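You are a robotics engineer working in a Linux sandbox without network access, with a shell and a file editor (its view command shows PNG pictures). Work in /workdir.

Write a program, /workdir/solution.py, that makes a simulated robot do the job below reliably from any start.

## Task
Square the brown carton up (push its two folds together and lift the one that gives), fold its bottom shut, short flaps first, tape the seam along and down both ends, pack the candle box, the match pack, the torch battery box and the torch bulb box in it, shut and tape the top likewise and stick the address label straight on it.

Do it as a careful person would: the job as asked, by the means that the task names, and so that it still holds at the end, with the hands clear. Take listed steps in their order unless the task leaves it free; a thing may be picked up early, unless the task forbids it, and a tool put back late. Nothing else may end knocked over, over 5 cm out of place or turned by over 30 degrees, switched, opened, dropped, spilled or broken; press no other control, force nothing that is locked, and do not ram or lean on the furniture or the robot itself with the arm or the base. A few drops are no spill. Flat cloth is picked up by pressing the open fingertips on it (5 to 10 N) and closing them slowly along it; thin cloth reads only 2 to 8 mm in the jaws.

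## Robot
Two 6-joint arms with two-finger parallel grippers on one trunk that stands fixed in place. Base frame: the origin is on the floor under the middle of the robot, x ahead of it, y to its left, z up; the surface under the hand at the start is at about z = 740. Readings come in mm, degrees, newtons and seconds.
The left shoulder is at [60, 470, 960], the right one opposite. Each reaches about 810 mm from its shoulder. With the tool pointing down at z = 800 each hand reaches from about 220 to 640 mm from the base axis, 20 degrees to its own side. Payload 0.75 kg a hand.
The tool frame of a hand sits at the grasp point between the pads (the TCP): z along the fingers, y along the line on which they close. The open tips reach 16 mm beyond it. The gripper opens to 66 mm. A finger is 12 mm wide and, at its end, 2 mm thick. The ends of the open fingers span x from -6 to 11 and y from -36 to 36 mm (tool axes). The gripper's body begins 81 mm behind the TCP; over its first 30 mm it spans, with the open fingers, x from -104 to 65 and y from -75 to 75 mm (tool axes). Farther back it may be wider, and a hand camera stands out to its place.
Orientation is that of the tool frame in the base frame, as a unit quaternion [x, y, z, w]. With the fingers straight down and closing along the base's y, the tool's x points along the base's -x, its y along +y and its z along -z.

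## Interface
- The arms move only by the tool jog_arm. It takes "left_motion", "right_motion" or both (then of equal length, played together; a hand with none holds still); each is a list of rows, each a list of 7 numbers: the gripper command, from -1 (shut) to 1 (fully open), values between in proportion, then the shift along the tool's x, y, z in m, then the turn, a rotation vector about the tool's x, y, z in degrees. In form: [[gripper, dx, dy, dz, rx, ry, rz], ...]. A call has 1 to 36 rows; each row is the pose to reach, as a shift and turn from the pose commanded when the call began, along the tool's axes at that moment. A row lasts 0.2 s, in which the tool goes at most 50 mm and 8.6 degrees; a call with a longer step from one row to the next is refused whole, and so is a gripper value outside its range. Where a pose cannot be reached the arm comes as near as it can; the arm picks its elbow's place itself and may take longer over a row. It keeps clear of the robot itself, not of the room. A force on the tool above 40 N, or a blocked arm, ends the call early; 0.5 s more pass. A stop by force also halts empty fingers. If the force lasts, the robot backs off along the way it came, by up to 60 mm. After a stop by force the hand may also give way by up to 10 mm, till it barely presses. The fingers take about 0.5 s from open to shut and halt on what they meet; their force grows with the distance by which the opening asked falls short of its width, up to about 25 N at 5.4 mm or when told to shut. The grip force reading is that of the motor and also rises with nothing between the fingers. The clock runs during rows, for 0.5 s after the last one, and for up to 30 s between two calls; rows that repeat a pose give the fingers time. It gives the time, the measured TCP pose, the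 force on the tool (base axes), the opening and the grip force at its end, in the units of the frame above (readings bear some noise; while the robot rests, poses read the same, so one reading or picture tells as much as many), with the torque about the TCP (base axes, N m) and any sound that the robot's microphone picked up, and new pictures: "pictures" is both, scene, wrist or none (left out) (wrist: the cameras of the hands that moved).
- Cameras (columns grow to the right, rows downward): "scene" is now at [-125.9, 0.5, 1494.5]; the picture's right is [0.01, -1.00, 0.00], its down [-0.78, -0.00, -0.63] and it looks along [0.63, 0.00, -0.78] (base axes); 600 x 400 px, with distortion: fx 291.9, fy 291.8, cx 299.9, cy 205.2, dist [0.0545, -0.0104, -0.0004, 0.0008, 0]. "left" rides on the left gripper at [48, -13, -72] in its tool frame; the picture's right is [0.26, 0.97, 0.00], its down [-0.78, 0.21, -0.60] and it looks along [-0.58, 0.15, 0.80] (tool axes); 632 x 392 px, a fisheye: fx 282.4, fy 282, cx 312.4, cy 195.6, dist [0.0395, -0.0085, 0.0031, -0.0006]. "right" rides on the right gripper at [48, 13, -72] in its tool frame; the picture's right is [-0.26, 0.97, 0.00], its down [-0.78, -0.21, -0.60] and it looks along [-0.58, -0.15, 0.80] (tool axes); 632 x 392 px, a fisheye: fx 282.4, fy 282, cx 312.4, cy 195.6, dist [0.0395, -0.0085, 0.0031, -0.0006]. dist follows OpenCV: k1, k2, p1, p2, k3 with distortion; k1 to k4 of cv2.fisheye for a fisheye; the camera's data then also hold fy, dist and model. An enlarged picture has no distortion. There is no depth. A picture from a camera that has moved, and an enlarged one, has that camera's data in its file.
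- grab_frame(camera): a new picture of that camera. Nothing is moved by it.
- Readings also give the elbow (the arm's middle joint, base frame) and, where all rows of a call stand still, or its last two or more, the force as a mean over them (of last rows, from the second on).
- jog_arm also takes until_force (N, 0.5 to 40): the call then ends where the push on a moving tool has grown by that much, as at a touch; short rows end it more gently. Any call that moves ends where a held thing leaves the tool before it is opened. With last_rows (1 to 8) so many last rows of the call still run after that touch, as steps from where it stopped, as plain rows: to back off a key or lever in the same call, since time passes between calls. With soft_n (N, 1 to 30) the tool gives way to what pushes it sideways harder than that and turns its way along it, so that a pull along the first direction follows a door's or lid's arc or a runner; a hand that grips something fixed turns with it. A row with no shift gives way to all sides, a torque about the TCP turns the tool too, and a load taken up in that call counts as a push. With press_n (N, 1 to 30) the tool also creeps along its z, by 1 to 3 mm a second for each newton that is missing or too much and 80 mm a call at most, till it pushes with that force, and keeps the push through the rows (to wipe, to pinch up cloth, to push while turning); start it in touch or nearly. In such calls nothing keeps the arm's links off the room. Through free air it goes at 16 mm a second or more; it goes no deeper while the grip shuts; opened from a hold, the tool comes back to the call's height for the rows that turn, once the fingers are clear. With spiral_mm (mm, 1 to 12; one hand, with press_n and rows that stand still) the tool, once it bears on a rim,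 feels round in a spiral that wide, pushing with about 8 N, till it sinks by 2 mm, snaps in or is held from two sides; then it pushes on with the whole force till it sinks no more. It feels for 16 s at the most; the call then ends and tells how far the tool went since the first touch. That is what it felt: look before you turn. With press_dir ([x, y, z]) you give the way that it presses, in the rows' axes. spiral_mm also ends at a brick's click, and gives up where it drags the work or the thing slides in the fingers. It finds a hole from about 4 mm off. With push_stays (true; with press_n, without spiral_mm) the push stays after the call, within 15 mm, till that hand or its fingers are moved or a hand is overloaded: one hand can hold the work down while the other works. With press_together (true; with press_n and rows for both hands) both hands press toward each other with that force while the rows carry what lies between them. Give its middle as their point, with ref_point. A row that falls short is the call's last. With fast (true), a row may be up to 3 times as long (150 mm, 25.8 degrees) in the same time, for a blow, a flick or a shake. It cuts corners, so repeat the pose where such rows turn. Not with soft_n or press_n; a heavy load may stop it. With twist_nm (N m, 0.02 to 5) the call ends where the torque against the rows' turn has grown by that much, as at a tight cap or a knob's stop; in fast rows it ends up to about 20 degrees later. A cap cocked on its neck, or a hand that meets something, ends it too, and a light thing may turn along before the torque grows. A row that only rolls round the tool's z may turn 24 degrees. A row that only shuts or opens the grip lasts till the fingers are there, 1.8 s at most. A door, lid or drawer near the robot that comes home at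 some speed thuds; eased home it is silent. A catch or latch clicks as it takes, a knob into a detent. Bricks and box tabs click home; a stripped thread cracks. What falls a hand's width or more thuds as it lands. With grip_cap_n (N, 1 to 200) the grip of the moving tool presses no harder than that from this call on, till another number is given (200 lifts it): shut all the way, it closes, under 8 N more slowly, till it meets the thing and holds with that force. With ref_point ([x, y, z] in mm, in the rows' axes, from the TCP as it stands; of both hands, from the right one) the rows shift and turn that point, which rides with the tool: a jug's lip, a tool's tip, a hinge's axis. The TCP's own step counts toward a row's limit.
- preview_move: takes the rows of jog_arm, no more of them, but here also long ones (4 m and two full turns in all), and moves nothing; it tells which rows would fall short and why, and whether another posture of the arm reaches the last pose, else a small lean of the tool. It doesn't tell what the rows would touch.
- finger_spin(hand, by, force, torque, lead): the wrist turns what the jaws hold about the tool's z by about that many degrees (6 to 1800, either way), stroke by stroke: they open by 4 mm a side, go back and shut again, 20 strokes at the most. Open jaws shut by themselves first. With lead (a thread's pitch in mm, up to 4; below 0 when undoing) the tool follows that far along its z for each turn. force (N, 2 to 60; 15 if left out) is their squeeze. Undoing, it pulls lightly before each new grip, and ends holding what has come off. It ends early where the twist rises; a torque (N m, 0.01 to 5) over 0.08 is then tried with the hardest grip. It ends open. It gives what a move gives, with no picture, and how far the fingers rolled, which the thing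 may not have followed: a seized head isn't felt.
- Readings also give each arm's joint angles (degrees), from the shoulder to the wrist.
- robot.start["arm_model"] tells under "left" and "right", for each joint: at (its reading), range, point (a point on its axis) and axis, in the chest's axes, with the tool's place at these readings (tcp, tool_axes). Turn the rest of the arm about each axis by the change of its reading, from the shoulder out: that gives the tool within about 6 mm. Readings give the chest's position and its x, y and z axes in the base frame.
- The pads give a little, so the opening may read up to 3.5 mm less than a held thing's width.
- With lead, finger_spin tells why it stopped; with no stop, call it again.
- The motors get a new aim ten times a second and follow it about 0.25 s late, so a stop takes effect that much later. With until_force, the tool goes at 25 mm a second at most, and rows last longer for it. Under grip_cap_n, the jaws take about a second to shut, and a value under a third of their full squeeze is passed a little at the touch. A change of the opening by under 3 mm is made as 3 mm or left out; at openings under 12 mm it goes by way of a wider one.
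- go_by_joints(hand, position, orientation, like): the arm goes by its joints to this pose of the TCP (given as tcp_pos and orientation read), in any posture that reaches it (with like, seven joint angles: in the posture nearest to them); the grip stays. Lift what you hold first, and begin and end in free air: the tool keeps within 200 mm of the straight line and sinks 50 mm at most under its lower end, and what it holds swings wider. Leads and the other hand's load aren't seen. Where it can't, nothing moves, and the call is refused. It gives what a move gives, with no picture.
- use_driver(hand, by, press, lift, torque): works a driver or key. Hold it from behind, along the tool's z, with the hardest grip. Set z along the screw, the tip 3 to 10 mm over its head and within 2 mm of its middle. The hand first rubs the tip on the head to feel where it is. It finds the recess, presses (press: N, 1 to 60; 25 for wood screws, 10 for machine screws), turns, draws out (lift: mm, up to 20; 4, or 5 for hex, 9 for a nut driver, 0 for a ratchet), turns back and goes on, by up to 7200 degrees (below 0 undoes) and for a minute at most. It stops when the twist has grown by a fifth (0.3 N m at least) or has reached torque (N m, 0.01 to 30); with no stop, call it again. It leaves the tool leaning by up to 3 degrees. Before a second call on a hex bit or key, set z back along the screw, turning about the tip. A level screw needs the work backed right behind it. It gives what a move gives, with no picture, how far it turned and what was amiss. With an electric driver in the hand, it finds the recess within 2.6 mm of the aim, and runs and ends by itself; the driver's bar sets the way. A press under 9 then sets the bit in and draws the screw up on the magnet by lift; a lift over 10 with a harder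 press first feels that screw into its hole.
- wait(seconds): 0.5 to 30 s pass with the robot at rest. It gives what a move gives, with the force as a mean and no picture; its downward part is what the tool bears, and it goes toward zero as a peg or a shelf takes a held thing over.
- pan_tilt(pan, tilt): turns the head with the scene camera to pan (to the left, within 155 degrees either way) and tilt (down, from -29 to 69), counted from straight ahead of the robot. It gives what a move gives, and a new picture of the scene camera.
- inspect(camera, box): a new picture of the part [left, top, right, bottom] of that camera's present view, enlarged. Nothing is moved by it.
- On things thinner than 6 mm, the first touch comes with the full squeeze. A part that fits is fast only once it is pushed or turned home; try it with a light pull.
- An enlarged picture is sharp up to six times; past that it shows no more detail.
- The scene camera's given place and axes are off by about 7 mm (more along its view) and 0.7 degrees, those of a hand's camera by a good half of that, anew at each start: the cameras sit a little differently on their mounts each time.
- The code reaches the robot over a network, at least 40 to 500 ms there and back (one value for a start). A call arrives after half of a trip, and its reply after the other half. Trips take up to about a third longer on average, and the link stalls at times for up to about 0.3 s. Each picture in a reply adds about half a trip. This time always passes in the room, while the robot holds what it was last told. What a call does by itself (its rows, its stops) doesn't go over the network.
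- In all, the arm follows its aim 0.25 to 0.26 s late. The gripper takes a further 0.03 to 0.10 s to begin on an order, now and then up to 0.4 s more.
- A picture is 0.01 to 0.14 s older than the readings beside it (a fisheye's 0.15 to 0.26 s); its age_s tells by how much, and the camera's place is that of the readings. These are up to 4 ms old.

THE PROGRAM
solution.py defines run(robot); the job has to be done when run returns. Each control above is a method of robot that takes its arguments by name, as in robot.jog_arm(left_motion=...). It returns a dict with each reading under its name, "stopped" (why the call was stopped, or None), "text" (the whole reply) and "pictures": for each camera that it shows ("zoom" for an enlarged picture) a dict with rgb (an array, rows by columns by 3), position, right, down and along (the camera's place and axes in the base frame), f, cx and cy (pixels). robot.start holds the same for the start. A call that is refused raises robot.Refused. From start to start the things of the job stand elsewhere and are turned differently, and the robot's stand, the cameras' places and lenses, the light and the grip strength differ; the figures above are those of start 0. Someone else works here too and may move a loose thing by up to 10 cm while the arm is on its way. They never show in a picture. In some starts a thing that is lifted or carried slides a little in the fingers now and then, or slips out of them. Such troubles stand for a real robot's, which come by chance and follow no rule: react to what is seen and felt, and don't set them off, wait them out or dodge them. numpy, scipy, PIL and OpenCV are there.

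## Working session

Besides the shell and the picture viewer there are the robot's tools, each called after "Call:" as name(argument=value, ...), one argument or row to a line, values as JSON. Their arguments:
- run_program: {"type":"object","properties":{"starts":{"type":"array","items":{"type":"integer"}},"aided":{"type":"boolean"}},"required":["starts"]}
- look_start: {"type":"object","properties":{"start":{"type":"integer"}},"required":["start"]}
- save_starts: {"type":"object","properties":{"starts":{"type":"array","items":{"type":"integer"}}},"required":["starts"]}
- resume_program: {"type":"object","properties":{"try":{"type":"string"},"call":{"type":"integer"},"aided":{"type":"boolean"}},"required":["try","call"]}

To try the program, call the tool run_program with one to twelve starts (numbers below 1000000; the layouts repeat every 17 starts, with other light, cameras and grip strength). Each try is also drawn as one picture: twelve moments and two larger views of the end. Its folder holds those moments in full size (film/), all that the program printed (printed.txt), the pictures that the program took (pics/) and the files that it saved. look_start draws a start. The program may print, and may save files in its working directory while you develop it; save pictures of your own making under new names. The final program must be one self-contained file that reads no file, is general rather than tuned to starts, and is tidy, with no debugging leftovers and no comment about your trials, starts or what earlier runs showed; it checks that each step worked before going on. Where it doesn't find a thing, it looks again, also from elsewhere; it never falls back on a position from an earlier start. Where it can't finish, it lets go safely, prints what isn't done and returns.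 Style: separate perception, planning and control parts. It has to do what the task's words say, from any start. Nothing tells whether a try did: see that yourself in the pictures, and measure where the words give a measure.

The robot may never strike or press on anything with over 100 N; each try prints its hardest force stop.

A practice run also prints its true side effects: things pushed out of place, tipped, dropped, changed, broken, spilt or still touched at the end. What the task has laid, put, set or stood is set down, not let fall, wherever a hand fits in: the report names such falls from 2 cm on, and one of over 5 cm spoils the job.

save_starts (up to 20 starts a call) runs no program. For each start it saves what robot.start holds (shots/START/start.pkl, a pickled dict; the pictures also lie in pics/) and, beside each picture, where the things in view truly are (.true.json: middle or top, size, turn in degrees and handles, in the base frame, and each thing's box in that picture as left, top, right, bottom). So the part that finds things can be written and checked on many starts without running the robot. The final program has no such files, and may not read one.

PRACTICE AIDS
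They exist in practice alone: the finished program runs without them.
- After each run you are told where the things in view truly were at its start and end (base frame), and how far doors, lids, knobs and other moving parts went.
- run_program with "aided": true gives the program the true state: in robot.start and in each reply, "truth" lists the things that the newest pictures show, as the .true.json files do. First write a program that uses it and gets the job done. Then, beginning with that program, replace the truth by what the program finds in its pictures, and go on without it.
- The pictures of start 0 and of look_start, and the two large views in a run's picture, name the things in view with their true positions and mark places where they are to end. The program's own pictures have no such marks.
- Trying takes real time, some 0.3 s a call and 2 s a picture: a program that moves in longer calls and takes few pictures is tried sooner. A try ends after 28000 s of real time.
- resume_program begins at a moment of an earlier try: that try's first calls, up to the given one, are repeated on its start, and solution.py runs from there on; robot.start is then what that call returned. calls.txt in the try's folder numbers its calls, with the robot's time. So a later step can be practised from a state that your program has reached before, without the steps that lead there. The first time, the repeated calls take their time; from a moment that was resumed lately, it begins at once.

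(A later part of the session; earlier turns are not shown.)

```bash
cd /workdir && cat src/00_base.py src/10_arm.py src/20_control.py
```

```text
"""Squares a flat carton up, tapes its bottom, packs four boxes, tapes its top and labels it.

Lengths are in mm and angles in degrees, in the robot's base frame.
Parts: geometry, arm model, control, perception, planning, the steps of the job.
"""
from itertools import product

import cv2
import numpy as np
from scipy.optimize import least_squares
from scipy.spatial.transform import Rotation


class Failed(Exception):
    """A step did not work."""


# ------------------------------------------------------------------ geometry

def vec(*values):
    return np.array(values, float)


X, Y, Z = np.eye(3)
TIP = vec(2.5, 0, 16)       # between the fingertips, in the tool's axes


def unit(v):
    return np.asarray(v, float) / np.linalg.norm(v)


def rot(axis, angle):
    return cv2.Rodrigues(unit(axis) * np.radians(angle))[0]


def rotvec(R):
    return Rotation.from_matrix(R).as_rotvec(degrees=True)


def sin(angle):
    return np.sin(np.radians(angle))


def cos(angle):
    return np.cos(np.radians(angle))


def wrap(angle, period=360):
    return (angle + period / 2) % period - period / 2


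def heading(azimuth):
    return vec(cos(azimuth), sin(azimuth), 0)


def azimuth(v):
    return np.degrees(np.arctan2(v[1], v[0]))


def tilt(towards, lean, roll=0):
    """Tool axes: fingers down, then leaning to point towards an azimuth; at roll 0 the jaws are level."""
    return rot(Z, towards) @ rot(Y, -lean) @ np.diag([-1., 1, -1]) @ rot(Z, roll)


def by_tip(point, R, offset=TIP):
    """Tool pose that puts the fingertips (or another point of the tool) at a point."""
    return point - R @ offset, R


def shifted(pose, shift):
    return (pose[0] + shift,) + tuple(pose[1:])


def turned(pose, pivot, R):
    return pivot + R @ (pose[0] - pivot), R @ pose[1]


# ----------------------------------------------------------------- arm model

SHOULDER = {'left': vec(60, 470, 960), 'right': vec(60, -470, 960)}
MIRROR = {'left': vec(-1, 1, 1, -1, 1, -1), 'right': np.ones(6)}
UPPER_ARM, FOREARM, HAND, CRANK = 305.85, 300., 199.7, 11.22
ARM_REACH = 592.        # from the shoulder to the wrist
LOWEST = vec(-175, -104, 20, -175, -105, -175)
HIGHEST = vec(175, 70, 178, 175, 126, 175)
STIFFNESS = vec(65, 400, 340, 16, 56, 16)      # N m for a radian between command and joint


def forward(side, q):
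    """Tool pose at these joint angles."""
    q = q * MIRROR[side]
    waist = rot(Z, q[0])
    forearm = waist @ rot(Y, q[1] + q[2])
    R = forearm @ rot(Z, q[3]) @ rot(Y, q[4]) @ rot(Z, q[5])
    elbow = SHOULDER[side] + waist @ rot(Y, q[1] + CRANK) @ Z * UPPER_ARM
    return elbow + forearm[:, 2] * FOREARM + R[:, 2] * HAND, R


def postures(side, pose):
    """Joint angles of the two wrist postures that give a pose; a pose too far off is taken at full stretch."""
    d = pose[0] - HAND * pose[1][:, 2] - SHOULDER[side]
    c = (d @ d - UPPER_ARM ** 2 - FOREARM ** 2) / (2 * UPPER_ARM * FOREARM)
    bend = np.degrees(np.arccos(np.clip(c, -1, 1)))
    lift = np.degrees(np.arctan2(np.hypot(d[0], d[1]), d[2])
                      - np.arctan2(FOREARM * sin(bend), UPPER_ARM + FOREARM * cos(bend)))
    W = (rot(Z, azimuth(d)) @ rot(Y, lift + bend)).T @ pose[1]
    q = vec(azimuth(d), lift - CRANK, bend + CRANK, azimuth(W[:, 2]),
            np.degrees(np.arccos(np.clip(W[2, 2], -1, 1))), azimuth([-W[2, 0], W[2, 1]]))
    flipped = q * (1, 1, 1, 1, -1, 1) + (0, 0, 0, 180, 0, 180)
    return [wrap(x) * MIRROR[side] for x in (q, flipped)]


def inverse(side, pose, near):
    """Joint angles for a pose that follow on from the given ones."""
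    return min((near + wrap(q - near) for q in postures(side, pose)), key=lambda q: abs(q - near).sum())


def stretch(side, pose):
    return np.linalg.norm(pose[0] - HAND * pose[1][:, 2] - SHOULDER[side])


def raised(side, pose, height):
    """A pose lifted to a height, leaning as much as the arm needs to reach it there."""
    p, R = pose[0] + Z * max(0, height - pose[0][2]), pose[1]
    for _ in range(15):
        if stretch(side, (p, R)) > ARM_REACH or postures(side, (p, R))[0][4] > HIGHEST[4] - 8:
            R = rot(np.cross(R[:, 2], p - SHOULDER[side]), 2) @ R
    return p, R


def margin(q):
    """How far the joints are from their ends."""
    return min((q - LOWEST).min(), (HIGHEST - q).min())


def trailing(q, sliding):
    """How far the joints trail their command, from friction (sliding: -1 to 1 a joint) and gravity."""
    elbow = UPPER_ARM * sin(q[1] + CRANK)
    load = (2.26 * elbow + 1.35 * FOREARM * sin(q[1] + q[2])
            + 90 * (sin(q[1] + q[2]) * cos(q[4]) + cos(q[1] + q[2]) * sin(q[4]) * cos(q[3]))) / 1000
    friction = vec(.17, .25 + .7 * abs(load), .45, .18, .2, .17)
    return sliding * friction + vec(0, -1.23 * load, -.5, 0, 0, 0)


def giving(side, q, force, offset):
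    """How far the command must lead the joints for a point of the tool to push with a force."""
    def point(angles):
        p, R = forward(side, angles)
        return p + R @ offset
    levers = np.array([point(q + nudge) - point(q) for nudge in np.eye(6) * .01]) / np.radians(.01)
    return np.degrees(levers @ force / 1000 / STIFFNESS)


# ------------------------------------------------------------------- control

ROWS_PER_CALL, ROW_MM, ROW_DEGREES = 36, 48, 8.3
BOX_GRIP, FULL_GRIP = 14, 200   # N
JOINT_FRICTION = 5              # N that the force reading shows while a hand sinks through free air
PARKED = {'left': (vec(340, 400, 1040), tilt(-20, 25)), 'right': (vec(340, -520, 1040), tilt(10, 25))}


def blend(a, b, share):
    """The pose a share of the way from a to b."""
    turn = Rotation.from_rotvec(rotvec(a[1].T @ b[1]) * share, degrees=True).as_matrix()
    return a[0] + (b[0] - a[0]) * share, a[1] @ turn


def steps_between(a, b, mm, degrees):
    return max(1, int(np.ceil(max(np.linalg.norm(b[0] - a[0]) / mm,
                                  np.linalg.norm(rotvec(a[1].T @ b[1])) / degrees) - 1e-6)))


class Arm:
    """One arm: where it is read to be (reading) and truly is (pose), where it is meant to be (goal)
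    and what it was last told (order)."""

    def __init__(self, side, reply):
        self.side = side
        self.offsets = np.zeros(6)      # true joint angles less their readings
        self.read(reply)
        self.sliding, self.trim = np.zeros(6), np.zeros(6)
        self.goal = self.pose
        self.order = forward(side, self.q + trailing(self.q, self.sliding))
        self.grip = 1. if self.width > 60 else -1.
        self.push = None        # (force, point of the tool) to keep up while moving in contact
        self.lead = np.zeros(3)     # how far the goal is put ahead to make up for a load

    def read(self, reply):
        get = lambda name: np.array(reply[f'{self.side}_{name}'], float)
        self.reading = get('tcp_pos'), Rotation.from_quat(get('orientation')).as_matrix()
        self.q = inverse(self.side, self.reading, np.delete(get('joint angles'), 2)) + self.offsets
        self.pose = forward(self.side, self.q)
        self.force, self.width = get('force'), float(get('width'))

    def correct(self, offsets):
        self.offsets, self.q = self.offsets + offsets, self.q + offsets
        self.goal = self.pose = forward(self.side, self.q)

    def point(self, offset=TIP):
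        """Where the fingertips, or another point of the tool, are."""
        return self.pose[0] + self.pose[1] @ offset

    def error(self):
        return self.pose[0] - self.goal[0]

    def orders(self, poses):
        """Commands that make the joints, which trail them, pass through these poses."""
        q, result = inverse(self.side, self.goal, self.q), []
        for pose in poses:
            before, q = q, inverse(self.side, pose, q)
            self.sliding = np.clip(self.sliding + (q - before) / .15, -1, 1)
            led = q - self.offsets + trailing(q, self.sliding) + self.trim
            if self.push:
                led += giving(self.side, q, *self.push)
            result.append(forward(self.side, np.clip(led, LOWEST - 2, HIGHEST)))
        return result

    def learn(self):
        """After a move through free air: takes what is left of the error into the trim."""
        miss = inverse(self.side, self.goal, self.q) - self.q
        if abs(self.q[4]) < 15:
            miss[[3, 5]] = 0
        self.trim = np.clip(self.trim + .6 * miss, -1.5, 1.5)

    def rest(self):
        """The robot has made the measured pose its command."""
        self.goal, self.order = self.pose, self.reading
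        self.sliding = np.zeros(6)

    def swing(self, pose, start=None, count=12):
        """Poses along a straight line to a pose, with the wrist joints turning evenly."""
        q0 = self.q if start is None else start
        q1, p0 = postures(self.side, pose)[0], forward(self.side, q0)[0]
        return [(p0 + (pose[0] - p0) * k, forward(self.side, q0 + (q1 - q0) * k)[1])
                for k in np.linspace(0, 1, count + 1)[1:]]

    def by_joints(self, *postures):
        """Poses on the way through these joint angles."""
        return [forward(self.side, a + (b - a) * k) for a, b in zip((self.q, *postures), postures)
                for k in np.linspace(0, 1, int(abs(b - a).max() / 5) + 2)[1:]]

    def way_over(self, pose, height):
        """Poses that rise to a height and swing to above a pose."""
        up = raised(self.side, self.pose, height)
        return [up, *self.swing(raised(self.side, pose, height), inverse(self.side, up, self.q))]


class Control:
    """Moves both arms along paths. A waypoint is (position, axes) or (position, axes, grip)."""

    def __init__(self, robot):
        self.robot = robot
        self.left, self.right = Arm('left', robot.start), Arm('right', robot.start)

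    def other(self, arm):
        return self.right if arm is self.left else self.left

    def call(self, name, **arguments):
        reply = getattr(self.robot, name)(**arguments)
        self.left.read(reply)
        self.right.read(reply)
        return reply

    def send(self, rows, **options):
        """Sends commanded poses, {arm: [(position, axes, grip)]}; returns why they were cut short, or None."""
        count = len(next(iter(rows.values())))
        for first in range(0, count, ROWS_PER_CALL):
            motions = {}
            for arm, poses in rows.items():
                p0, R0 = arm.order
                motions[arm.side + '_motion'] = [
                    [float(x) for x in (grip, *(R0.T @ (p - p0) / 1000), *rotvec(R0.T @ R))]
                    for p, R, grip in poses[first:first + ROWS_PER_CALL]]
            reply = self.call('jog_arm', **motions, pictures='none', **options)
            for arm, poses in rows.items():
                *arm.order, arm.grip = poses[first:first + ROWS_PER_CALL][-1]
            cut = reply['stopped'] or ('out of reach' if 'short by' in reply['text'] else None)
            if cut or 'press_n' in options:
                for arm in rows:
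                    arm.rest()
            if cut:
                return cut
        return None

    @staticmethod
    def sample(paths, starts, mm, degrees):
        """Divides paths of equally many waypoints into steps that the arms take together."""
        result, now = {arm: [] for arm in paths}, {arm: (*starts[arm], arm.grip) for arm in paths}
        for waypoints in zip(*paths.values()):
            count = max(steps_between(now[arm], to, mm, degrees) for arm, to in zip(paths, waypoints))
            for arm, to in zip(paths, waypoints):
                grip = to[2] if len(to) > 2 else now[arm][2]
                result[arm] += [(*blend(now[arm], to, (k + 1) / count), grip) for k in range(count)]
                now[arm] = (to[0], to[1], grip)
        return result

    def move(self, paths, speed=25, turn=6, free=True, pause=0, **options):
        """Follows {arm: waypoints} at so many mm and degrees a row. In free air (free) the arms' trim
        is learnt; otherwise it is kept, and a goal inside a thing presses on it like a spring."""
        if free:
            for arm in paths:
                arm.goal, arm.push, arm.lead = arm.pose, None, np.zeros(3)
        wanted = self.sample(paths, {arm: arm.goal for arm in paths}, speed, turn)
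        orders = {arm: [(*order, step[2]) for order, step in zip(arm.orders(steps), steps)]
                  for arm, steps in wanted.items()}
        rows = self.sample(orders, {arm: arm.order for arm in paths}, ROW_MM, ROW_DEGREES)
        for arm, steps in wanted.items():
            arm.goal = steps[-1][:2]
        cut = self.send({arm: poses + poses[-1:] * pause for arm, poses in rows.items()}, **options)
        if free and not cut:
            for arm in paths:
                arm.learn()
        return cut

    def reach(self, paths, within=2.5, **options):
        """Moves through free air and corrects until the arms are read to be at the last waypoints."""
        for attempt in range(4):
            cut = self.move(paths, **options)
            paths = {arm: path[-1:] for arm, path in paths.items()}
            miss = max(np.linalg.norm(arm.pose[0] - path[0][0]) for arm, path in paths.items())
            if cut or miss < within or (attempt == 0 and miss > 35):
                break
        if miss > within + 12:
            raise Failed(f'an arm stayed {miss:.0f} mm off its place ({cut})')

    def go(self, paths, **options):
        """A move that must not be cut short."""
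        cut = self.move(paths, **options)
        if cut:
            raise Failed(f'a move was cut short: {cut}')

    def travel(self, arm, pose, height, grip=None):
        """Rises to a height, swings over and comes down to a pose, unless the hand is about there."""
        grip = arm.grip if grip is None else grip
        if steps_between(arm.pose, pose, 25, 15) == 1:
            return self.go({arm: [(*pose[:2], grip)]})
        up, *over = arm.way_over(pose, height)
        return self.go({arm: [up, *[(*step, grip) for step in over], pose[:2]]}, speed=35, turn=8)

    @staticmethod
    def is_parked(arm):
        return np.linalg.norm(arm.pose[0] - PARKED[arm.side][0]) < 30

    def park(self, *arms, height=1040):
        """Takes hands out of the way and out of the head camera's view."""
        for arm in arms:
            if not self.is_parked(arm):
                self.travel(arm, PARKED[arm.side], height)

    def lift_off(self, arm, by):
        """Ends a push and withdraws."""
        self.go({arm: [shifted(arm.pose, by)]}, speed=15)

    def track(self, poses, **options):
        """Moves {arm: pose} against a load, leading each arm by what it has lagged so far."""
        for arm in poses:
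            arm.lead = np.clip(.4 * arm.lead - .6 * arm.error(), -14, 14)
        self.go({arm: [shifted(pose, arm.lead)] for arm, pose in poses.items()}, free=False, **options)

    def shift(self, arm, by, **options):
        return self.move({arm: [shifted(arm.goal, by)]}, **options)

    def grip(self, arm, value, rows=3, **options):
        return self.send({arm: [(*arm.order, value)] * rows}, **options)

    def press(self, arm, force, limit=30):
        """Lowers the fingertips in small steps until they bear on something, and leans on it with this force."""
        unloaded, lag = max(arm.force[2], JOINT_FRICTION), 0
        for _ in range(limit // 2 + 4):
            before = arm.point()[2]
            self.go({arm: [shifted(arm.goal, Z * -2)]}, free=False)
            lag = max(0, lag + 1.75 - max(0, before - arm.point()[2]))
            if lag > 6 or arm.force[2] > unloaded + 6:
                log('      press', _, '%.1f' % lag, ii(arm.point()), ii(arm.error()), ii(arm.force))
                arm.goal = arm.pose
                return self.lean(arm, force)
        raise Failed(f'the {arm.side} fingers met nothing to press on')

    def lean(self, arm, force):
        arm.push = -force * Z, TIP
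        self.go({arm: [arm.goal]}, free=False); arms('lean %d' % force, arm)

    def settle(self, arm):
        """In free air: renews the robot's command, which a press of its own leaves unknown."""
        p, R = arm.order
        self.call('go_by_joints', hand=arm.side, position=p.tolist(), orientation=Rotation.from_matrix(R).as_quat().tolist(),
                  like=np.insert(arm.q, 2, 0).tolist())

    def pinch(self, arm):
        """Shuts the jaws; returns whether they hold card."""
        self.grip(arm, -1, 5, grip_cap_n=FULL_GRIP); arms('pinch', arm)
        return 1 < arm.width < 9

    def creep(self, arm, direction, limit, offset=TIP, step=3, stall=4.5):
        """Steps along a direction until a point of the tool lags its goal; returns whether it did."""
        lag, before = 0, arm.point(offset) @ direction
        for _ in range(int((limit + stall) / step) + 1):
            if self.shift(arm, direction * step, free=False):
                return True
            now = arm.point(offset) @ direction
            lag, before = max(0, lag + .87 * step - (now - before)), now
            if lag > stall:
                return True
        return False
```

```bash
cd /workdir && cat src/30_things.py src/35_eyes.py src/39_boxes.py
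```

```text
# -------------------------------------------------------------------- things

TABLE = 740.
FLAP = 80.                          # from a flap's crease to its edge
HALF_LONG, HALF_WIDE = 117., 82.    # from the carton's middle to the creases of its short and long flaps
BOTTOM_UP, UPRIGHT = 182., 103.     # height of the upper long creases when it stands on its flaps or its bottom
WALLS = {'left': (-1, 0), 'right': (1, 0), 'near': (0, -1), 'far': (0, 1)}
TUBE = 262.                         # length of the squared carton with its flaps


class Frame:
    """A place on the table with a turn: s runs along e1, t along e2, which a carton's skew turns towards e1."""

    def __init__(self, centre, yaw, skew=0.):
        self.centre, self.yaw, self.skew = vec(centre[0], centre[1], TABLE), yaw, skew
        self.e1, self.e2 = heading(yaw), heading(yaw + 90 - skew)

    def at(self, s, t, height=0):
        return self.centre + s * self.e1 + t * self.e2 + height * Z

    def local(self, point):
        d = point - self.centre
        return vec(d @ self.e1, d @ self.e2, d[2])

    def crease(self, side, height):
        """For a standing carton: the middle of a wall's upper crease, and the ways out of and along that wall."""
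        s, t = WALLS[side]
        along = self.e2 if s else self.e1
        out = np.cross(along, Z) * (s - t)
        return self.at(s * HALF_LONG, t * HALF_WIDE, height - 4 * abs(s)), out, along

    def is_near(self, other, mm, degrees):
        return np.linalg.norm(self.centre - other.centre) < mm and abs(wrap(self.yaw - other.yaw)) < degrees

    def towards(self, other, share):
        return Frame(self.centre + (other.centre - self.centre) * share, self.yaw + (other.yaw - self.yaw) * share)


def on_flap(hinge, out, angle, radius, off=0):
    """A point beside a flap that is folded inward from upright by an angle; off counts from its outer face."""
    return hinge + radius * (Z * cos(angle) - out * sin(angle)) + off * (out * cos(angle) + Z * sin(angle))


LABEL = 76, 114, 75                 # its sides, and how high it lies on the feeder
BOXES = {'candle box': (50, 115, 36), 'torch bulb box': (40, 70, 34),
         'match pack': (52, 74, 30), 'torch battery box': (54, 60, 31)}


ROLLER = 12.            # radius of the tape gun's roller
# The gun's axes run from its handle to its roller, towards its blade and, as it lies, up.
ROLLER_ON_GUN = vec(141.5, -50.5, 29)       # from the table under the gun's middle
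TAPE_ROLL = np.array([(54 * cos(a) - 103.5, 54 * sin(a) + 59, w) for a in range(0, 360, 15) for w in (-25, 25)])
TAPE_BAND = np.array([(u, v, w) for u, v in ((-110, 5), (0, -12), (9, -9), (12, 0), (9, 9), (0, 12)) for w in (-25, 25)])
GUN_HANDLE = np.array(list(product((-295, -161), (21, 43), (-16, 16))), float)


class GunHold:
    """How the gun sits in the right jaws: their place along and across its handle, and the fingers' lean."""

    def __init__(self, along=-180, across=-3, lean=42):
        self.values, self.place, self.axes = (along, across, lean), vec(along, 32, across), tilt(0, lean, 180)
        self.roller = -self.axes.T @ self.place     # in the tool's axes

    def hand(self, roller, gun_axes):
        return roller + gun_axes @ self.place, gun_axes @ self.axes

    def on_table(self, gun):
        return self.hand(gun.at(*ROLLER_ON_GUN), rot(Z, gun.yaw))


class Block:
    """An upright cuboid on the table: its frame and its size along e1, e2 and up."""

    def __init__(self, frame, size):
        self.frame, self.size = frame, vec(*size)

    def distance(self, points):
        """How far the nearest of these points is outside it."""
        d = points - self.frame.centre
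        return np.max([abs(d @ self.frame.e1) - self.size[0] / 2, abs(d @ self.frame.e2) - self.size[1] / 2,
                       d[:, 2] - self.size[2]], axis=0).min()

    def corners(self, base=0):
        return np.array([self.frame.at(s * self.size[0], t * self.size[1], height)
                         for s, t, height in product((-.5, .5), (-.5, .5), (base, self.size[2]))])

    def outline(self):
        return np.array([self.frame.at(s * self.size[0], t * self.size[1])
                         for s in np.linspace(-.5, .5, 5) for t in np.linspace(-.5, .5, 5)])

    def gap(self, other):
        return min(self.distance(other.outline()), other.distance(self.outline()))


BASE_PLATE = Block(Frame((-135, 0), 0), (600, 1600, 93))



# -------------------------------------------------------- perception: looking

HEAD_TURNS = (-12, 52), (12, 46), (-36, 46)     # pan and tilt: the usual one, and others to look again from
TABLE_TOP = np.array(list(product((215, 680), (-860, 400), (TABLE,))))

# x, y, z and tilt of poses in which the head camera sees the fingertips and every joint turns a good deal.
SHOWN = {'left': ((420, 260, 885, -130, 20, 0), (330, 240, 935, -113, 75, -45), (265, 150, 1050, -150, 55, 0),
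                  (250, 170, 1060, -95, 70, 0), (390, -60, 900, -115, 30, 0), (250, -103, 916, -141, 40, 0),
                  (250, -200, 915, -107, 55, 0), (258, -190, 1050, -110, 75, 0)),
         'right': ((420, -480, 896, 140, 30, 0), (390, -500, 912, 75, 40, 0), (240, -430, 1040, 85, 60, 0),
                   (266, -245, 1047, 150, 40, 0), (420, -250, 900, 120, 25, 0), (280, -142, 925, 90, 40, -45),
                   (259, 59, 902, 127, 40, 0), (250, -20, 1060, 120, 75, -45))}


class Eyes:
    """Finds things with the head camera."""

    def __init__(self, control):
        self.control, self.mount, self.white, self.table = control, np.zeros(6), np.ones(3), None
        self.turn(*HEAD_TURNS[0])
        view = self.look([TABLE_TOP], 0)
        table = view.tinted((-.35, -.07), (-.45, -.12)) & (view.light > 50)
        if table.mean() < .03:
            raise Failed('the table is not in sight')
        self.white = np.median(view.rgb[table], axis=0) / np.exp(np.insert(TABLE_TINT, 1, 0))

    def turn(self, pan, tilt):
        self.wide = Camera(self.control.call('pan_tilt', pan=pan, tilt=tilt)['pictures']['scene'], self.mount)

    def look(self, bodies, margin):
        """An enlarged picture of these bodies with so many millimetres round them."""
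        points = np.vstack(bodies)
        pixels, size = self.wide.project(points), vec(600, 400)
        extent = np.ptp(pixels, axis=0) + 2 * margin * self.wide.pixels_per_mm(points.mean(axis=0))
        half = size / 2 * np.clip((extent / size).max(), 1 / 6, 1)
        middle = np.clip((pixels.min(axis=0) + pixels.max(axis=0)) / 2, half, size - half)
        box = [int(round(x)) for x in (*(middle - half), *(middle + half))]
        return View(self.control.robot.inspect(camera='scene', box=box)['pictures']['zoom'], self.mount, self.white, self.table)

    def calibrate(self):
        """Shows the camera each hand in a number of poses, so that arms and camera come to agree."""
        arms, sightings = (self.control.left, self.control.right), []
        for arm in arms:
            for shown in SHOWN[arm.side]:
                path = [(*pose, 1) for pose in arm.swing((vec(*shown[:3]), tilt(*shown[3:])))]
                self.control.go({arm: path}, speed=45, turn=8, pause=1)
                view = self.look(finger_ends(arm.pose), 50)
                sightings += [(view, arm.side, arm.q, *tip) for tip in find_fingertips(view, arm.pose).items()]
            self.control.park(arm)
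        self.mount, offsets, misses = solve_calibration(sightings)
        self.wide.place(self.mount)
        log('calibration', len(misses), np.median(misses).round(2), misses.max().round(1), self.mount, offsets['left'], offsets['right'])
        for arm in arms:
            if sum(miss < 2.5 for miss, sighting in zip(misses, sightings) if sighting[1] == arm.side) < 7:
                raise Failed(f'the {arm.side} fingertips were not seen well enough')
            arm.correct(offsets[arm.side])

    def table_top(self):
        """The outline of the table, as far as it is seen."""
        view = self.look([TABLE_TOP], 0)
        top = cv2.morphologyEx(np.uint8(view.table() & (view.light > .6)), cv2.MORPH_OPEN, np.ones((5, 5)))
        _, parts, sizes, _ = cv2.connectedComponentsWithStats(top)
        large = (sizes[parts, cv2.CC_STAT_AREA] > top.sum() / 10) & (top > 0)
        self.table = np.float32(view.on_level(cv2.convexHull(cv2.findNonZero(np.uint8(large)))[:, 0], 0)[:, :2])
        return self.table

    def check(self, model, expected):
        """The numbers of a thing that should be about as expected but may have been moved; None if it is not seen."""
        view = self.look(model.shape(expected), 45)
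        values = measure(view, model, [vec(*expected), *search(view, model, expected, (0, -8, 8))[:1]])
        return self.around(model, expected, 150, range(-40, 41, 10)) if values is None else values

    def around(self, model, values, margin, turns):
        values = search(self.look(model.shape(values), margin), model, values, turns)[0]
        view = self.look(model.shape(values), 45)
        return measure(view, model, search(view, model, values, turns)[:3])

    def find(self, model, expected=None, busy=()):
        """Finds a thing: where it is expected, then all over the table with the head turned and
        the hands that are not busy aside."""
        values = None if expected is None else self.check(model, expected)
        start = model.usual if expected is None else expected
        turns = range(-model.period // 2, model.period // 2, 10)
        for index, head in enumerate(HEAD_TURNS):
            if values is not None:
                break
            self.control.park(*[arm for arm in (self.control.right, self.control.left) if arm not in busy])
            if index:
                self.turn(*head)
            values = self.around(model, search(self.look([TABLE_TOP], 0), model, start, turns)[0], 90, turns)
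            if index:
                self.turn(*HEAD_TURNS[0])
        if values is None:
            raise Failed(f'the {model.name} was not found')
        values[2] = start[2] + wrap(values[2] - start[2], model.period)
        return values

# ------------------------------------------------------------ the job's steps

class Job:
    """The robot, and where the things were last seen."""

    def __init__(self, control):
        self.control = control
        control.park(control.right, control.left)
        self.eyes = Eyes(control)
        self.eyes.calibrate()
        self.gun, self.label = self.see(GunModel()), self.see(LabelModel())
        self.site = Site(self.eyes.table_top(), Block(Frame(self.label.at(0, 14), self.label.yaw), (122, 146, 76)))
        for name in BOXES:
            self.see_box(name)
        self.carton, self.opening = None, 2.        # how far the walls of the lying carton stand up
        self.height, self.flaps = None, None        # of the standing carton: its upper creases and flaps
        self.travel_height, self.hold = 900, GunHold()

    def see(self, model, expected=None, busy=()):
        values = self.eyes.find(model, expected and (*expected.centre[:2], expected.yaw), busy)
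        return Frame(values, values[2])

    def see_box(self, name):
        known = self.site.boxes.get(name)
        self.site.boxes[name] = Block(self.see(BoxModel(name, self.gun), known and known.frame), BOXES[name])
        return self.site.boxes[name]

    def see_lying(self, model):
        values = self.eyes.find(model, self.carton and (*self.carton.centre[:2], self.carton.yaw, self.opening, 0))
        self.carton, self.opening = Frame(values, values[2]), values[3]
        return self.carton

    def see_standing(self, held=False, **flaps):
        """Looks at the standing carton; flaps names those that have been bent since, with their angles."""
        carton = self.carton
        self.flaps.update(flaps)
        locked = self.height < BOTTOM_UP - 20 or self.flaps['right'] > 15       # a folded flap keeps it square
        model = StandingModel(self.height, [1 if locked else 5] + [10 if angle < 70 else 1 for angle in self.flaps.values()])
        skew = np.clip(carton.skew, -2, 2) if locked else carton.skew
        busy = (self.control.left, self.control.right) if held else ()
        values = self.eyes.find(model, (*carton.centre[:2], carton.yaw, skew, *self.flaps.values(), 0), busy)
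        self.carton, self.flaps = Frame(values, *values[2:4]), dict(zip(WALLS, values[4:8]))
        return self.carton

    def see_hold(self):
        """Looks how the gun sits in the right hand."""
        model = HeldGunModel(self.control.right.pose)
        view = self.eyes.look(model.shape(self.hold.values), 50)
        values = measure(view, model, [vec(*self.hold.values) + (0, 0, lean) for lean in (0, -8, 8)])
        if values is None:
            raise Failed('the gun does not sit well in the hand')
        self.hold = GunHold(*values)

    def tape_gaps(self, part):
        """The shares of a part of the strip that are bare and that are in sight."""
        top, carton = self.height + 2, self.carton
        (s0, z0), (s1, z1) = {'start': ((105, top), (60, top)), 'top': ((108, top), (-108, top)),
                              'left': ((-HALF_LONG, top - 10), (-HALF_LONG, top - 42))}[part]
        start, end = carton.at(s0, 0, z0), carton.at(s1, 0, z1)
        return tape_gaps(self.eyes.look([start, end], 40), start, end, carton.e2)


def holds(arm, box):
    return box.size[0] - 6 < arm.width < box.size[0] + 4


def take_box(job, name, grasp):
    """Picks a box up unless it has been moved while the hand was on its way; returns whether it is held."""
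    control, arm, before = job.control, getattr(job.control, grasp.side), job.site.boxes[name]
    control.park(control.other(arm))
    control.travel(arm, shifted(grasp.taking(before), Z * 70), job.travel_height, 1)
    box = job.see_box(name)
    if not box.frame.is_near(before.frame, 10, 8):
        return False
    control.travel(arm, shifted(grasp.taking(box), Z * 70), job.travel_height, 1)
    control.reach({arm: [shifted(grasp.taking(box), Z * 35)]}, within=1.5, speed=15)
    if not control.move({arm: [grasp.taking(box)]}, speed=8, free=False) and arm.error()[2] < 6:
        control.move({arm: [(*grasp.taking(box), -1), grasp.holding(box)]}, turn=3, free=False, pause=6, grip_cap_n=BOX_GRIP)
        arms('took ' + name, arm)
        if holds(arm, box):
            return True
    control.grip(arm, 1)
    control.lift_off(arm, Z * 70)
    control.park(arm)
    job.see_box(name)
    return False


def carry(job, arm, box, pose, height):
    """Brings the held box over a pose at this height and sets it down there; returns whether it arrived."""
    control = job.control
    way = arm.way_over(pose, height)
    control.move({arm: way}, speed=22)
    if not holds(arm, box) or np.linalg.norm(arm.pose[0] - way[-1][0]) > 20:
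        control.grip(arm, 1)
        return False
    control.reach({arm: [shifted(pose, Z * min(60, height - pose[0][2]))]}, within=1.5, speed=15)
    control.move({arm: [shifted(pose, Z * 15)]}, speed=10, free=False)
    control.move({arm: [pose]}, speed=5, free=False, pause=1); arms('set', arm)
    arrived = holds(arm, box) and abs(arm.error()[2]) < 14
    control.grip(arm, min(1, (box.size[0] + 7) / 33 - 1))
    control.move({arm: [shifted(arm.goal, Z * 45)]}, speed=10, free=False)
    return arrived


def transfer(job, name, grasp, place):
    """Tries to move a box to another place on the table."""
    site, arm = job.site, getattr(job.control, grasp.side)
    if not take_box(job, name, grasp):
        return
    box, there = site.boxes[name], Block(place, site.boxes[name].size)
    way = [Block(box.frame.towards(place, k), (box.size[1], box.size[1], 1)) for k in np.linspace(0, 1, 9)]
    height = 95 if any(site.feeder.gap(step) < 0 for step in way) else 55
    pose = shifted(grasp.holding(there), Z * 1)
    site.boxes[name] = there
    if not carry(job, arm, box, pose, pose[0][2] + height):
        job.control.park(arm)
        job.see_box(name)


def drag_box(job, name):
    """Slides a box under the fingertips to where a hand may take it."""
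    control, (side, shift) = job.control, job.site.plan_drag(name)
    arm, box = getattr(control, side), job.site.boxes[name]
    control.park(control.other(arm))
    control.travel(arm, shifted(dragging(side, box), Z * 30), job.travel_height, -1)
    if job.see_box(name).frame.is_near(box.frame, 10, 20) and not control.is_parked(arm):
        control.reach({arm: [shifted(dragging(side, box), Z * 10)]})
        control.press(arm, 4)
        control.shift(arm, shift, speed=8, free=False)
        control.lift_off(arm, Z * 80)
        job.site.boxes[name] = Block(Frame(box.frame.centre + shift, box.frame.yaw), box.size)
        job.see_box(name)


def move_aside(job, names):
    """Moves one of these boxes, if one can be moved."""
    site = job.site
    for name in names:
        if site.plan_clearing(name):
            return transfer(job, name, *site.plan_clearing(name))
    for name in names:
        if name not in site.at_relay() and site.plan_drag(name):
            return drag_box(job, name)
    raise Failed(f'the {names[0]} cannot be moved out of the way')


def clear_work_place(job):
    """Moves the boxes that lie where the carton will be handled."""
    for _ in range(14):
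        names = job.site.in_the_way()
        if not names:
            return job.control.park(job.control.right, job.control.left)
        move_aside(job, sorted(names, key=lambda name: -job.site.boxes[name].frame.centre[1]))
    raise Failed('the work place could not be cleared')


def put_in(job, name, grasp):
    """Tries to lower a box into the carton with the right hand; returns whether it is in."""
    control, arm, (s, t, support, _) = job.control, job.control.right, PACKING[name]
    if not take_box(job, name, grasp):
        return False
    carton, box = job.see_standing(held=True), job.site.boxes[name]
    place = Frame(carton.at(s, t), carton.yaw + 90 - 90 * grasp.end)
    pose = shifted(grasp.holding(Block(place, box.size)), Z * (support + 3))
    arrived = carry(job, arm, box, pose, TABLE + UPRIGHT + FLAP + 50)
    control.park(arm, height=990); peek(carton.at(0, 0, 60), 45); log(name, ii(carton.local(vec(*RB.truth[name]['centre']))), RB.truth[name]['yaw'] - carton.yaw, RB.truth[name]['tilt']) if name in RB.truth else 0
    if not arrived:
        job.see_box(name)
    return arrived


def pack_box(job, name):
    """The left hand brings a box within reach of the right one, which packs it."""
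    site = job.site
    for _ in range(10):
        site.carton = job.carton
        if site.plan_packing(name):
            if put_in(job, name, site.plan_packing(name)):
                del site.boxes[name]
                return
        elif site.plan_relay(name):
            transfer(job, name, *site.plan_relay(name))
        else:
            move_aside(job, [name])
    raise Failed(f'the {name} did not get into the carton')


def pack(job):
    for name in sorted(PACKING, key=lambda name: (name not in LOWER_LAYER, name not in job.site.at_relay())):
        pack_box(job, name)
```

```bash
cd /workdir && cat src/41_turn.py src/42_flaps.py
```

```text
# ------------------------------------------------- steps: turning the carton

def rolled(frame, angle, length, clearance=0):
    """Middle and axes of a tube of this length that is rolled away from the robot over its long edges."""
    height = HALF_WIDE * abs(sin(angle)) + length / 2 * abs(cos(angle)) + clearance
    return frame.at(0, 0, height), rot(Z, frame.yaw) @ rot(X, -angle)


def quarter_turn(start, end, first, length):
    return [rolled(start.towards(end, k), first + 90 * k, length, 8 if k < 1 else 2) for k in np.linspace(0, 1, 10)[1:]]


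def stand_up(job, length=TUBE):
    """Pinches the upper near flap of the lying carton and rolls it up onto its far end at the work place."""
    control, arm = job.control, job.control.right

    def hand(body, dip, back=0):
        R = body[1] @ rot(X, -dip)
        return body[0] + body[1] @ vec(0, 1 - HALF_WIDE, FLAP - length / 2) - (48 + back) * R[:, 2], R

    for _ in range(4):
        before = job.carton
        lying = Frame(before.at(80 * cos(job.opening), 0), before.yaw)
        body = rolled(lying, 90, length)
        control.travel(arm, hand(body, 16, 70), TABLE + 220, 1)
        if not job.see_lying(LyingModel(length)).is_near(before, 6, 4):
            continue
        control.reach({arm: [hand(body, 16, 70)]})
        control.move({arm: [hand(body, 16)]}, speed=10, free=False, pause=1)
        if control.pinch(arm):
            break
        control.grip(arm, 1)
        control.go({arm: [hand(body, 16, 70)]})
    else:
        raise Failed('the flap of the lying carton was missed')
    path = quarter_turn(lying, job.site.work, 90, length)
    control.go({arm: [hand(body, dip) for body, dip in zip(path, np.linspace(14, 0, 9))]}, speed=12, turn=5, free=False); arms('stood', arm)
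    control.grip(arm, 0)
    control.lift_off(arm, Z * 80)
    job.carton = Frame(job.site.work.centre, job.site.work.yaw, 90 - job.opening)
    job.height, job.flaps, job.travel_height = length - FLAP, dict.fromkeys(WALLS, 0), TABLE + length + 50
    job.see_standing()


def holding_down(job, s, t, turn):
    """The left fingertips on the closed carton, with the hand lying low beside it."""
    return by_tip(job.carton.at(s, t, job.height + 2), tilt(job.carton.yaw + turn, 70))


def hold_down(job, pose, force):
    control, arm = job.control, job.control.left
    control.travel(arm, shifted(pose, Z * 45), pose[0][2] + 50, -1)
    control.reach({arm: [shifted(pose, Z * 16)]})
    control.press(arm, force)
    if abs(arm.pose[0][2] - pose[0][2] - 4) > 12:
        raise Failed('the left hand did not come to rest on the carton')


def let_go(job):
    """The left hand leaves the top of the carton."""
    arm = job.control.left
    job.control.lift_off(arm, Z * 50)
    job.control.go({arm: [shifted(arm.pose, vec(-5, 170, 20))]})


def at_corner(body, length, s=97, back=0, slant=40):
    """The right hand at the right end of the near flap that the carton stands on."""
    R = body[1] @ tilt(180, 90 - slant)
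    return body[0] + body[1] @ vec(s, 1 - HALF_WIDE, 30 - length / 2) - back * R[:, 2], R


def pinch_corner(job, length):
    """The inner finger has to push the short flap aside, so the left hand holds the carton in line with it.
    A long flap that leans inward blocks the short one; swaying the carton on its flaps frees it."""
    control, left, right = job.control, job.control.left, job.control.right
    for _ in range(4):
        job.see_standing()
        hold_down(job, holding_down(job, -60, -50, -22), 20)
        body = rolled(job.see_standing(held=True), 0, length)
        outside = at_corner(body, length, 150, 15)
        control.travel(right, outside, TABLE + 150, 0)
        control.reach({right: [outside]}, speed=15)
        control.move({right: [at_corner(body, length, s) for s in (140, 103)]}, speed=5, free=False, pause=1); arms('in', right, left); log(tnow())
        left.push, held = (-18 * Z, TIP), left.pose
        for sway in (4, 8, 12, 16, 0, -5, -10):
            if right.error() @ job.carton.e1 < 14:
                break
            control.go({left: [shifted(held, job.carton.e2 * sway)]}, speed=2, free=False, pause=1); arms('sway', right, left); log(tnow())
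        control.track({right: at_corner(body, length)}, speed=5, pause=1); arms('in', right, left); log(tnow())
        if control.pinch(right):
            job.see_standing(held=True)
            let_go(job)
            return control.park(left)
        control.grip(right, 0)
        control.go({right: [outside]})
        control.lift_off(left, Z * 50)
    raise Failed('the end of the near flap was missed')


def lay_over(job, lying, length):
    """Rolls the carton from its open end onto its back."""
    control, arm = job.control, job.control.right
    pinch_corner(job, length)
    path = quarter_turn(job.carton, lying, 0, length)
    control.go({arm: [at_corner(body, length) for body in path]}, speed=12, turn=5, free=False)
    control.grip(arm, .3)
    away = at_corner(path[-1], length, 110, 45, 20)
    control.go({arm: [away, shifted(away, Z * 60)]}, speed=15, turn=8)
    job.carton, job.opening = Frame(lying.at(-20, 0), lying.yaw), 90
    job.see_lying(LyingModel(length, (3, .5)))


def turn_over(job):
    """Turns the carton from its open end onto its taped one."""
    length = job.height + 2
    lay_over(job, Frame(job.site.work.centre + (10, -10, 0), -75), length)
    stand_up(job, length)


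# ------------------------------------------------------------- steps: flaps

# Stations of the fingertips as they push a flap: its angle, how far up it and how far off its outer face.
SHORT_FOLD = (20, 68, 5), (40, 66, 5), (60, 60, 5), (80, 52, 5), (100, 50, 5), (114, 48, 5), (85, 48, 10), (50, 50, 60)
LONG_FOLD = (10, 68, 6), (25, 66, 6), (40, 62, 6), (55, 58, 6), (70, 55, 6), (88, 52, 6)
FLARE = ((0, 58, -25), (0, 58, -7), (-20, 58, -7), (-40, 58, -7), (-55, 58, -7), (-70, 58, -7), (-82, 58, -7),
         (-50, 58, -15), (-30, 100, -25), (-20, 150, -25))


class Push:
    """How a hand pushes a flap: its axes by the flap's angle, and its place along the crease."""

    def __init__(self, job, arm, side, axes, aside=0, grip=-1):
        self.job, self.arm, self.side, self.axes, self.aside, self.grip = job, arm, side, axes, aside, grip
        self.tip = TIP + Y * 16.5 * (grip + 1)
        self.moment = 230 if WALLS[side][0] else 330        # N mm with which the flap resists

    def pose(self, angle, radius, off):
        crease, out, along = self.job.carton.crease(self.side, self.job.height)
        return by_tip(on_flap(crease + self.aside * along, out, angle, radius, off), self.axes(angle), self.tip)

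    def way(self, angle, radius, off):
        """The way in which the fingertips push at a station; shorter while the crease is still elastic."""
        out = self.job.carton.crease(self.side, 0)[1]
        bent = np.clip((angle - self.job.flaps[self.side]) / 20, -1, 1) * (abs(off) < 8)
        return -(out * cos(angle) + Z * sin(angle)) * bent


class Fork(Push):
    """A hand that has a flap between its jaws and turns with it; it leans along the crease."""

    def __init__(self, job, arm, side, lean=0, aside=0):
        def axes(angle):
            _, out, along = job.carton.crease(side, 0)
            return rot(np.cross(out, Z), 1.1 * angle) @ tilt(azimuth(along), lean)

        super().__init__(job, arm, side, axes, aside)
        self.grip = .5


def come_to_flaps(job, stations):
    """The hands come over their stations, {push: station}, look again and go down to them."""
    control = job.control

    def over(push):
        return raised(push.arm.side, push.pose(*stations[push]), job.travel_height)

    for _ in range(4):
        before = job.carton
        for push in stations:
            control.travel(push.arm, over(push), job.travel_height, push.grip)
        if job.see_standing().is_near(before, 15, 8):
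            break
    for push in stations:
        if control.is_parked(push.arm):
            control.travel(push.arm, over(push), job.travel_height)
    control.reach({push.arm: [over(push), push.pose(*station)] for push, station in stations.items()}, speed=15)


def pinch_flap(job, fork, radius):
    control, arm = job.control, fork.arm
    for _ in range(3):
        come_to_flaps(job, {fork: (job.flaps[fork.side], 100, 0)})
        control.move({arm: [fork.pose(job.flaps[fork.side], radius, 0)]}, speed=10, free=False)
        if control.pinch(arm):
            return
        control.grip(arm, fork.grip)
    raise Failed(f'the {fork.side} flap was missed')


def push_flaps(job, pushes, stations, backing=None):
    """Takes hands through stations, pushing harder until they keep up; another arm may back the carton meanwhile."""
    backed = {backing: backing.goal} if backing else {}
    for station in stations:
        poses = {push.arm: push.pose(*station) for push in pushes}
        for _ in range(4):
            for push in pushes:
                push.arm.push = push.way(*station) * push.moment / station[1], push.tip
            if backing:
                backing.push = pushes[0].arm.push[0] * (-.7, -.7, 0), TIP
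            job.control.track(poses | backed, speed=8); log('  ', ii(station), [round(p.moment) for p in pushes], [(ii(job.carton.local(a.pose[0]) - job.carton.local(p[0])), round(a.force[2])) for a, p in (poses | backed).items()], tnow())
            lags = [(poses[push.arm][0] - push.arm.pose[0]) @ push.way(*station) for push in pushes]
            for push, lag in zip(pushes, lags):
                push.moment = np.clip(push.moment + 10 * lag, 150, 700)
            if max(lags) < 6:
                break
        if max(lags) > 18:
            raise Failed(f'the {pushes[np.argmax(lags)].side} flap does not give')


def lock_tube(job):
    """A push on a flap would shear the open tube flat. Bent inward in the jaws, the first flap holds it square."""
    control, arm = job.control, job.control.right
    fork = Fork(job, arm, 'right')
    pinch_flap(job, fork, 51)
    control.go({arm: [shifted(fork.pose(angle, 51, 0), Z * -angle / 15) for angle in (10, 20, 30, 44, 44, 44, 30, 20)]},
               turn=4, free=False)
    control.grip(arm, .3)
    control.go({arm: [fork.pose(20, 115, 0)]})
    job.flaps['right'] = 20


def straddling(job, side, height, width, outside):
    """The right hand with a short wall between its fingers, the outer one so far outside it."""
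    crease, out, along = job.carton.crease(side, job.height)
    point = crease + out * (outside - width / 2) + 28 * along + height * Z
    return *by_tip(point, tilt(job.carton.yaw + 90, 25)), width / 33 - 1


def crease_short_flap(job, side):
    """The jaws take a wall and its half-folded flap between them and close, after which the flap stays level."""
    control, arm = job.control, job.control.right
    arm.push = -4 * Z, TIP
    control.go({arm: [straddling(job, side, 0, 66, 17), straddling(job, side, -12, 66, 15), straddling(job, side, -30, 66, 6)]},
               speed=6, free=False); arms('crease', arm)
    if arm.error()[2] > 12:
        raise Failed(f'the fingers did not get round the {side} wall')
    for width in (40, 26, 19):
        control.move({arm: [straddling(job, side, -30, width, 2)]}, speed=8, free=False, pause=1)
    arms('crease', arm); peek(job.carton.at(0, 0, job.height), 60)
    job.flaps[side] = 88


def leave_short_flap(job, side):
    arm = job.control.right
    arm.push = None
    job.control.move({arm: [straddling(job, side, -30, 60, 6)]}, free=False, pause=2)
    job.control.go({arm: [straddling(job, side, 110, 66, 8)]}, speed=15, free=False)


def fold_short_flaps(job):
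    """One hand folds a flap while the other keeps the carton from sliding."""
    control, left, right = job.control, job.control.left, job.control.right
    first = Push(job, right, 'right', lambda _: tilt(job.carton.yaw + 90, 25), 28, grip=1)
    lean = 46 if job.flaps['near'] > -20 else 25     # the hand must pass over upright long flaps
    second = Push(job, left, 'left', lambda _: tilt(job.carton.yaw, lean, 180), 10)
    come_to_flaps(job, {first: (min(job.flaps['right'], 10), 68, 30), second: (0, 68, 30)})
    control.go({left: [second.pose(0, 28, 14), second.pose(4, 28, 5)]}, speed=10, free=False)
    push_flaps(job, [first], SHORT_FOLD[:4], backing=left)
    control.go({left: [second.pose(0, 68, 40)]})
    job.see_standing(held=True, right=80)
    crease_short_flap(job, 'right')
    job.see_standing(held=True)
    job.flaps['left'] = 0
    control.reach({left: [second.pose(0, 68, 20)]})
    push_flaps(job, [second], SHORT_FOLD)
    control.park(left)
    job.see_standing(held=True, left=70)
    leave_short_flap(job, 'right')
    control.travel(right, straddling(job, 'left', 110, 66, 15), job.travel_height)
    job.see_standing(held=True)
    control.reach({right: [straddling(job, 'left', height, 66, 15) for height in (110, 45)]}, speed=15)
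    crease_short_flap(job, 'left')
    leave_short_flap(job, 'left')


def close_long_flaps(job):
    """The left jaws keep the carton at the work place by its far flap while the right hand folds the near one.
    Then the left fingers fold the far flap, spread over the seam and hold both."""
    control, left, right = job.control, job.control.left, job.control.right
    fork = Fork(job, left, 'far', 52, -42)
    first = Push(job, right, 'near', lambda angle: tilt(job.carton.yaw + 90, np.interp(angle, (-40, 25), (10, 35)), -90), 8)
    second = Push(job, left, 'far', lambda _: tilt(job.carton.yaw - 20, 52), -35)
    control.park(right)
    pinch_flap(job, fork, 56)
    control.go({left: [fork.pose(job.flaps['far'] * share, 56, 0) for share in (.75, .5, .25, 0)]}, turn=4, free=False)
    job.carton = job.site.work
    control.reach({left: [fork.pose(0, 56, 0)]}, speed=6, turn=2)
    job.flaps['far'], flared = 0, job.flaps['near']
    control.travel(right, first.pose(flared, 68, 40), job.travel_height, -1)
    job.see_standing(held=True)
    push_flaps(job, [first], [(angle, 68, 6) for angle in np.arange(flared - 5, 0, 18)] + [*LONG_FOLD], backing=left)
    control.press(right, 12)
    control.grip(left, 1)
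    control.go({left: [fork.pose(0, 105, 0), (*second.pose(0, 105, 50), -1), second.pose(0, 64, 50)]}, speed=15)
    job.see_standing(held=True, near=90)
    push_flaps(job, [second], [(-10, 68, 6), *LONG_FOLD])
    control.press(left, 5); arms('pressed', left, right); log(job.carton.local(left.point()), job.carton.local(right.point()))
    carton, R = job.see_standing(held=True, far=90), second.axes(90)
    across = R[:, 1] * np.sign(R[:, 1] @ carton.e2)
    middle = left.point() - across * carton.local(left.point())[1] / (across @ carton.e2)
    left.push = -4 * Z, TIP
    control.go({left: [(*by_tip(middle, rot(np.cross(across, Z), -8) @ R), .5)]}, speed=5, free=False, pause=3)
    control.go({left: [by_tip(middle, R)]}, free=False)
    control.press(left, 14); arms('hold', left); log(job.carton.local(left.point()))
    control.lift_off(right, Z * 80 - carton.e2 * 20)
    control.park(right)
    job.see_standing(held=True)


def flare(job):
    """Bends both long top flaps outward at once, so that a hand fits between them."""
    control, yaw = job.control, job.carton.yaw
    pushes = [Push(job, control.right, 'near', lambda _: tilt(yaw + 90, 25)),
              Push(job, control.left, 'far', lambda _: tilt(yaw - 12, 45))]
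    come_to_flaps(job, dict.fromkeys(pushes, FLARE[0]))
    push_flaps(job, pushes, FLARE[1:])
    control.park(control.right, control.left)
    job.see_standing(near=-42, far=-42)
```

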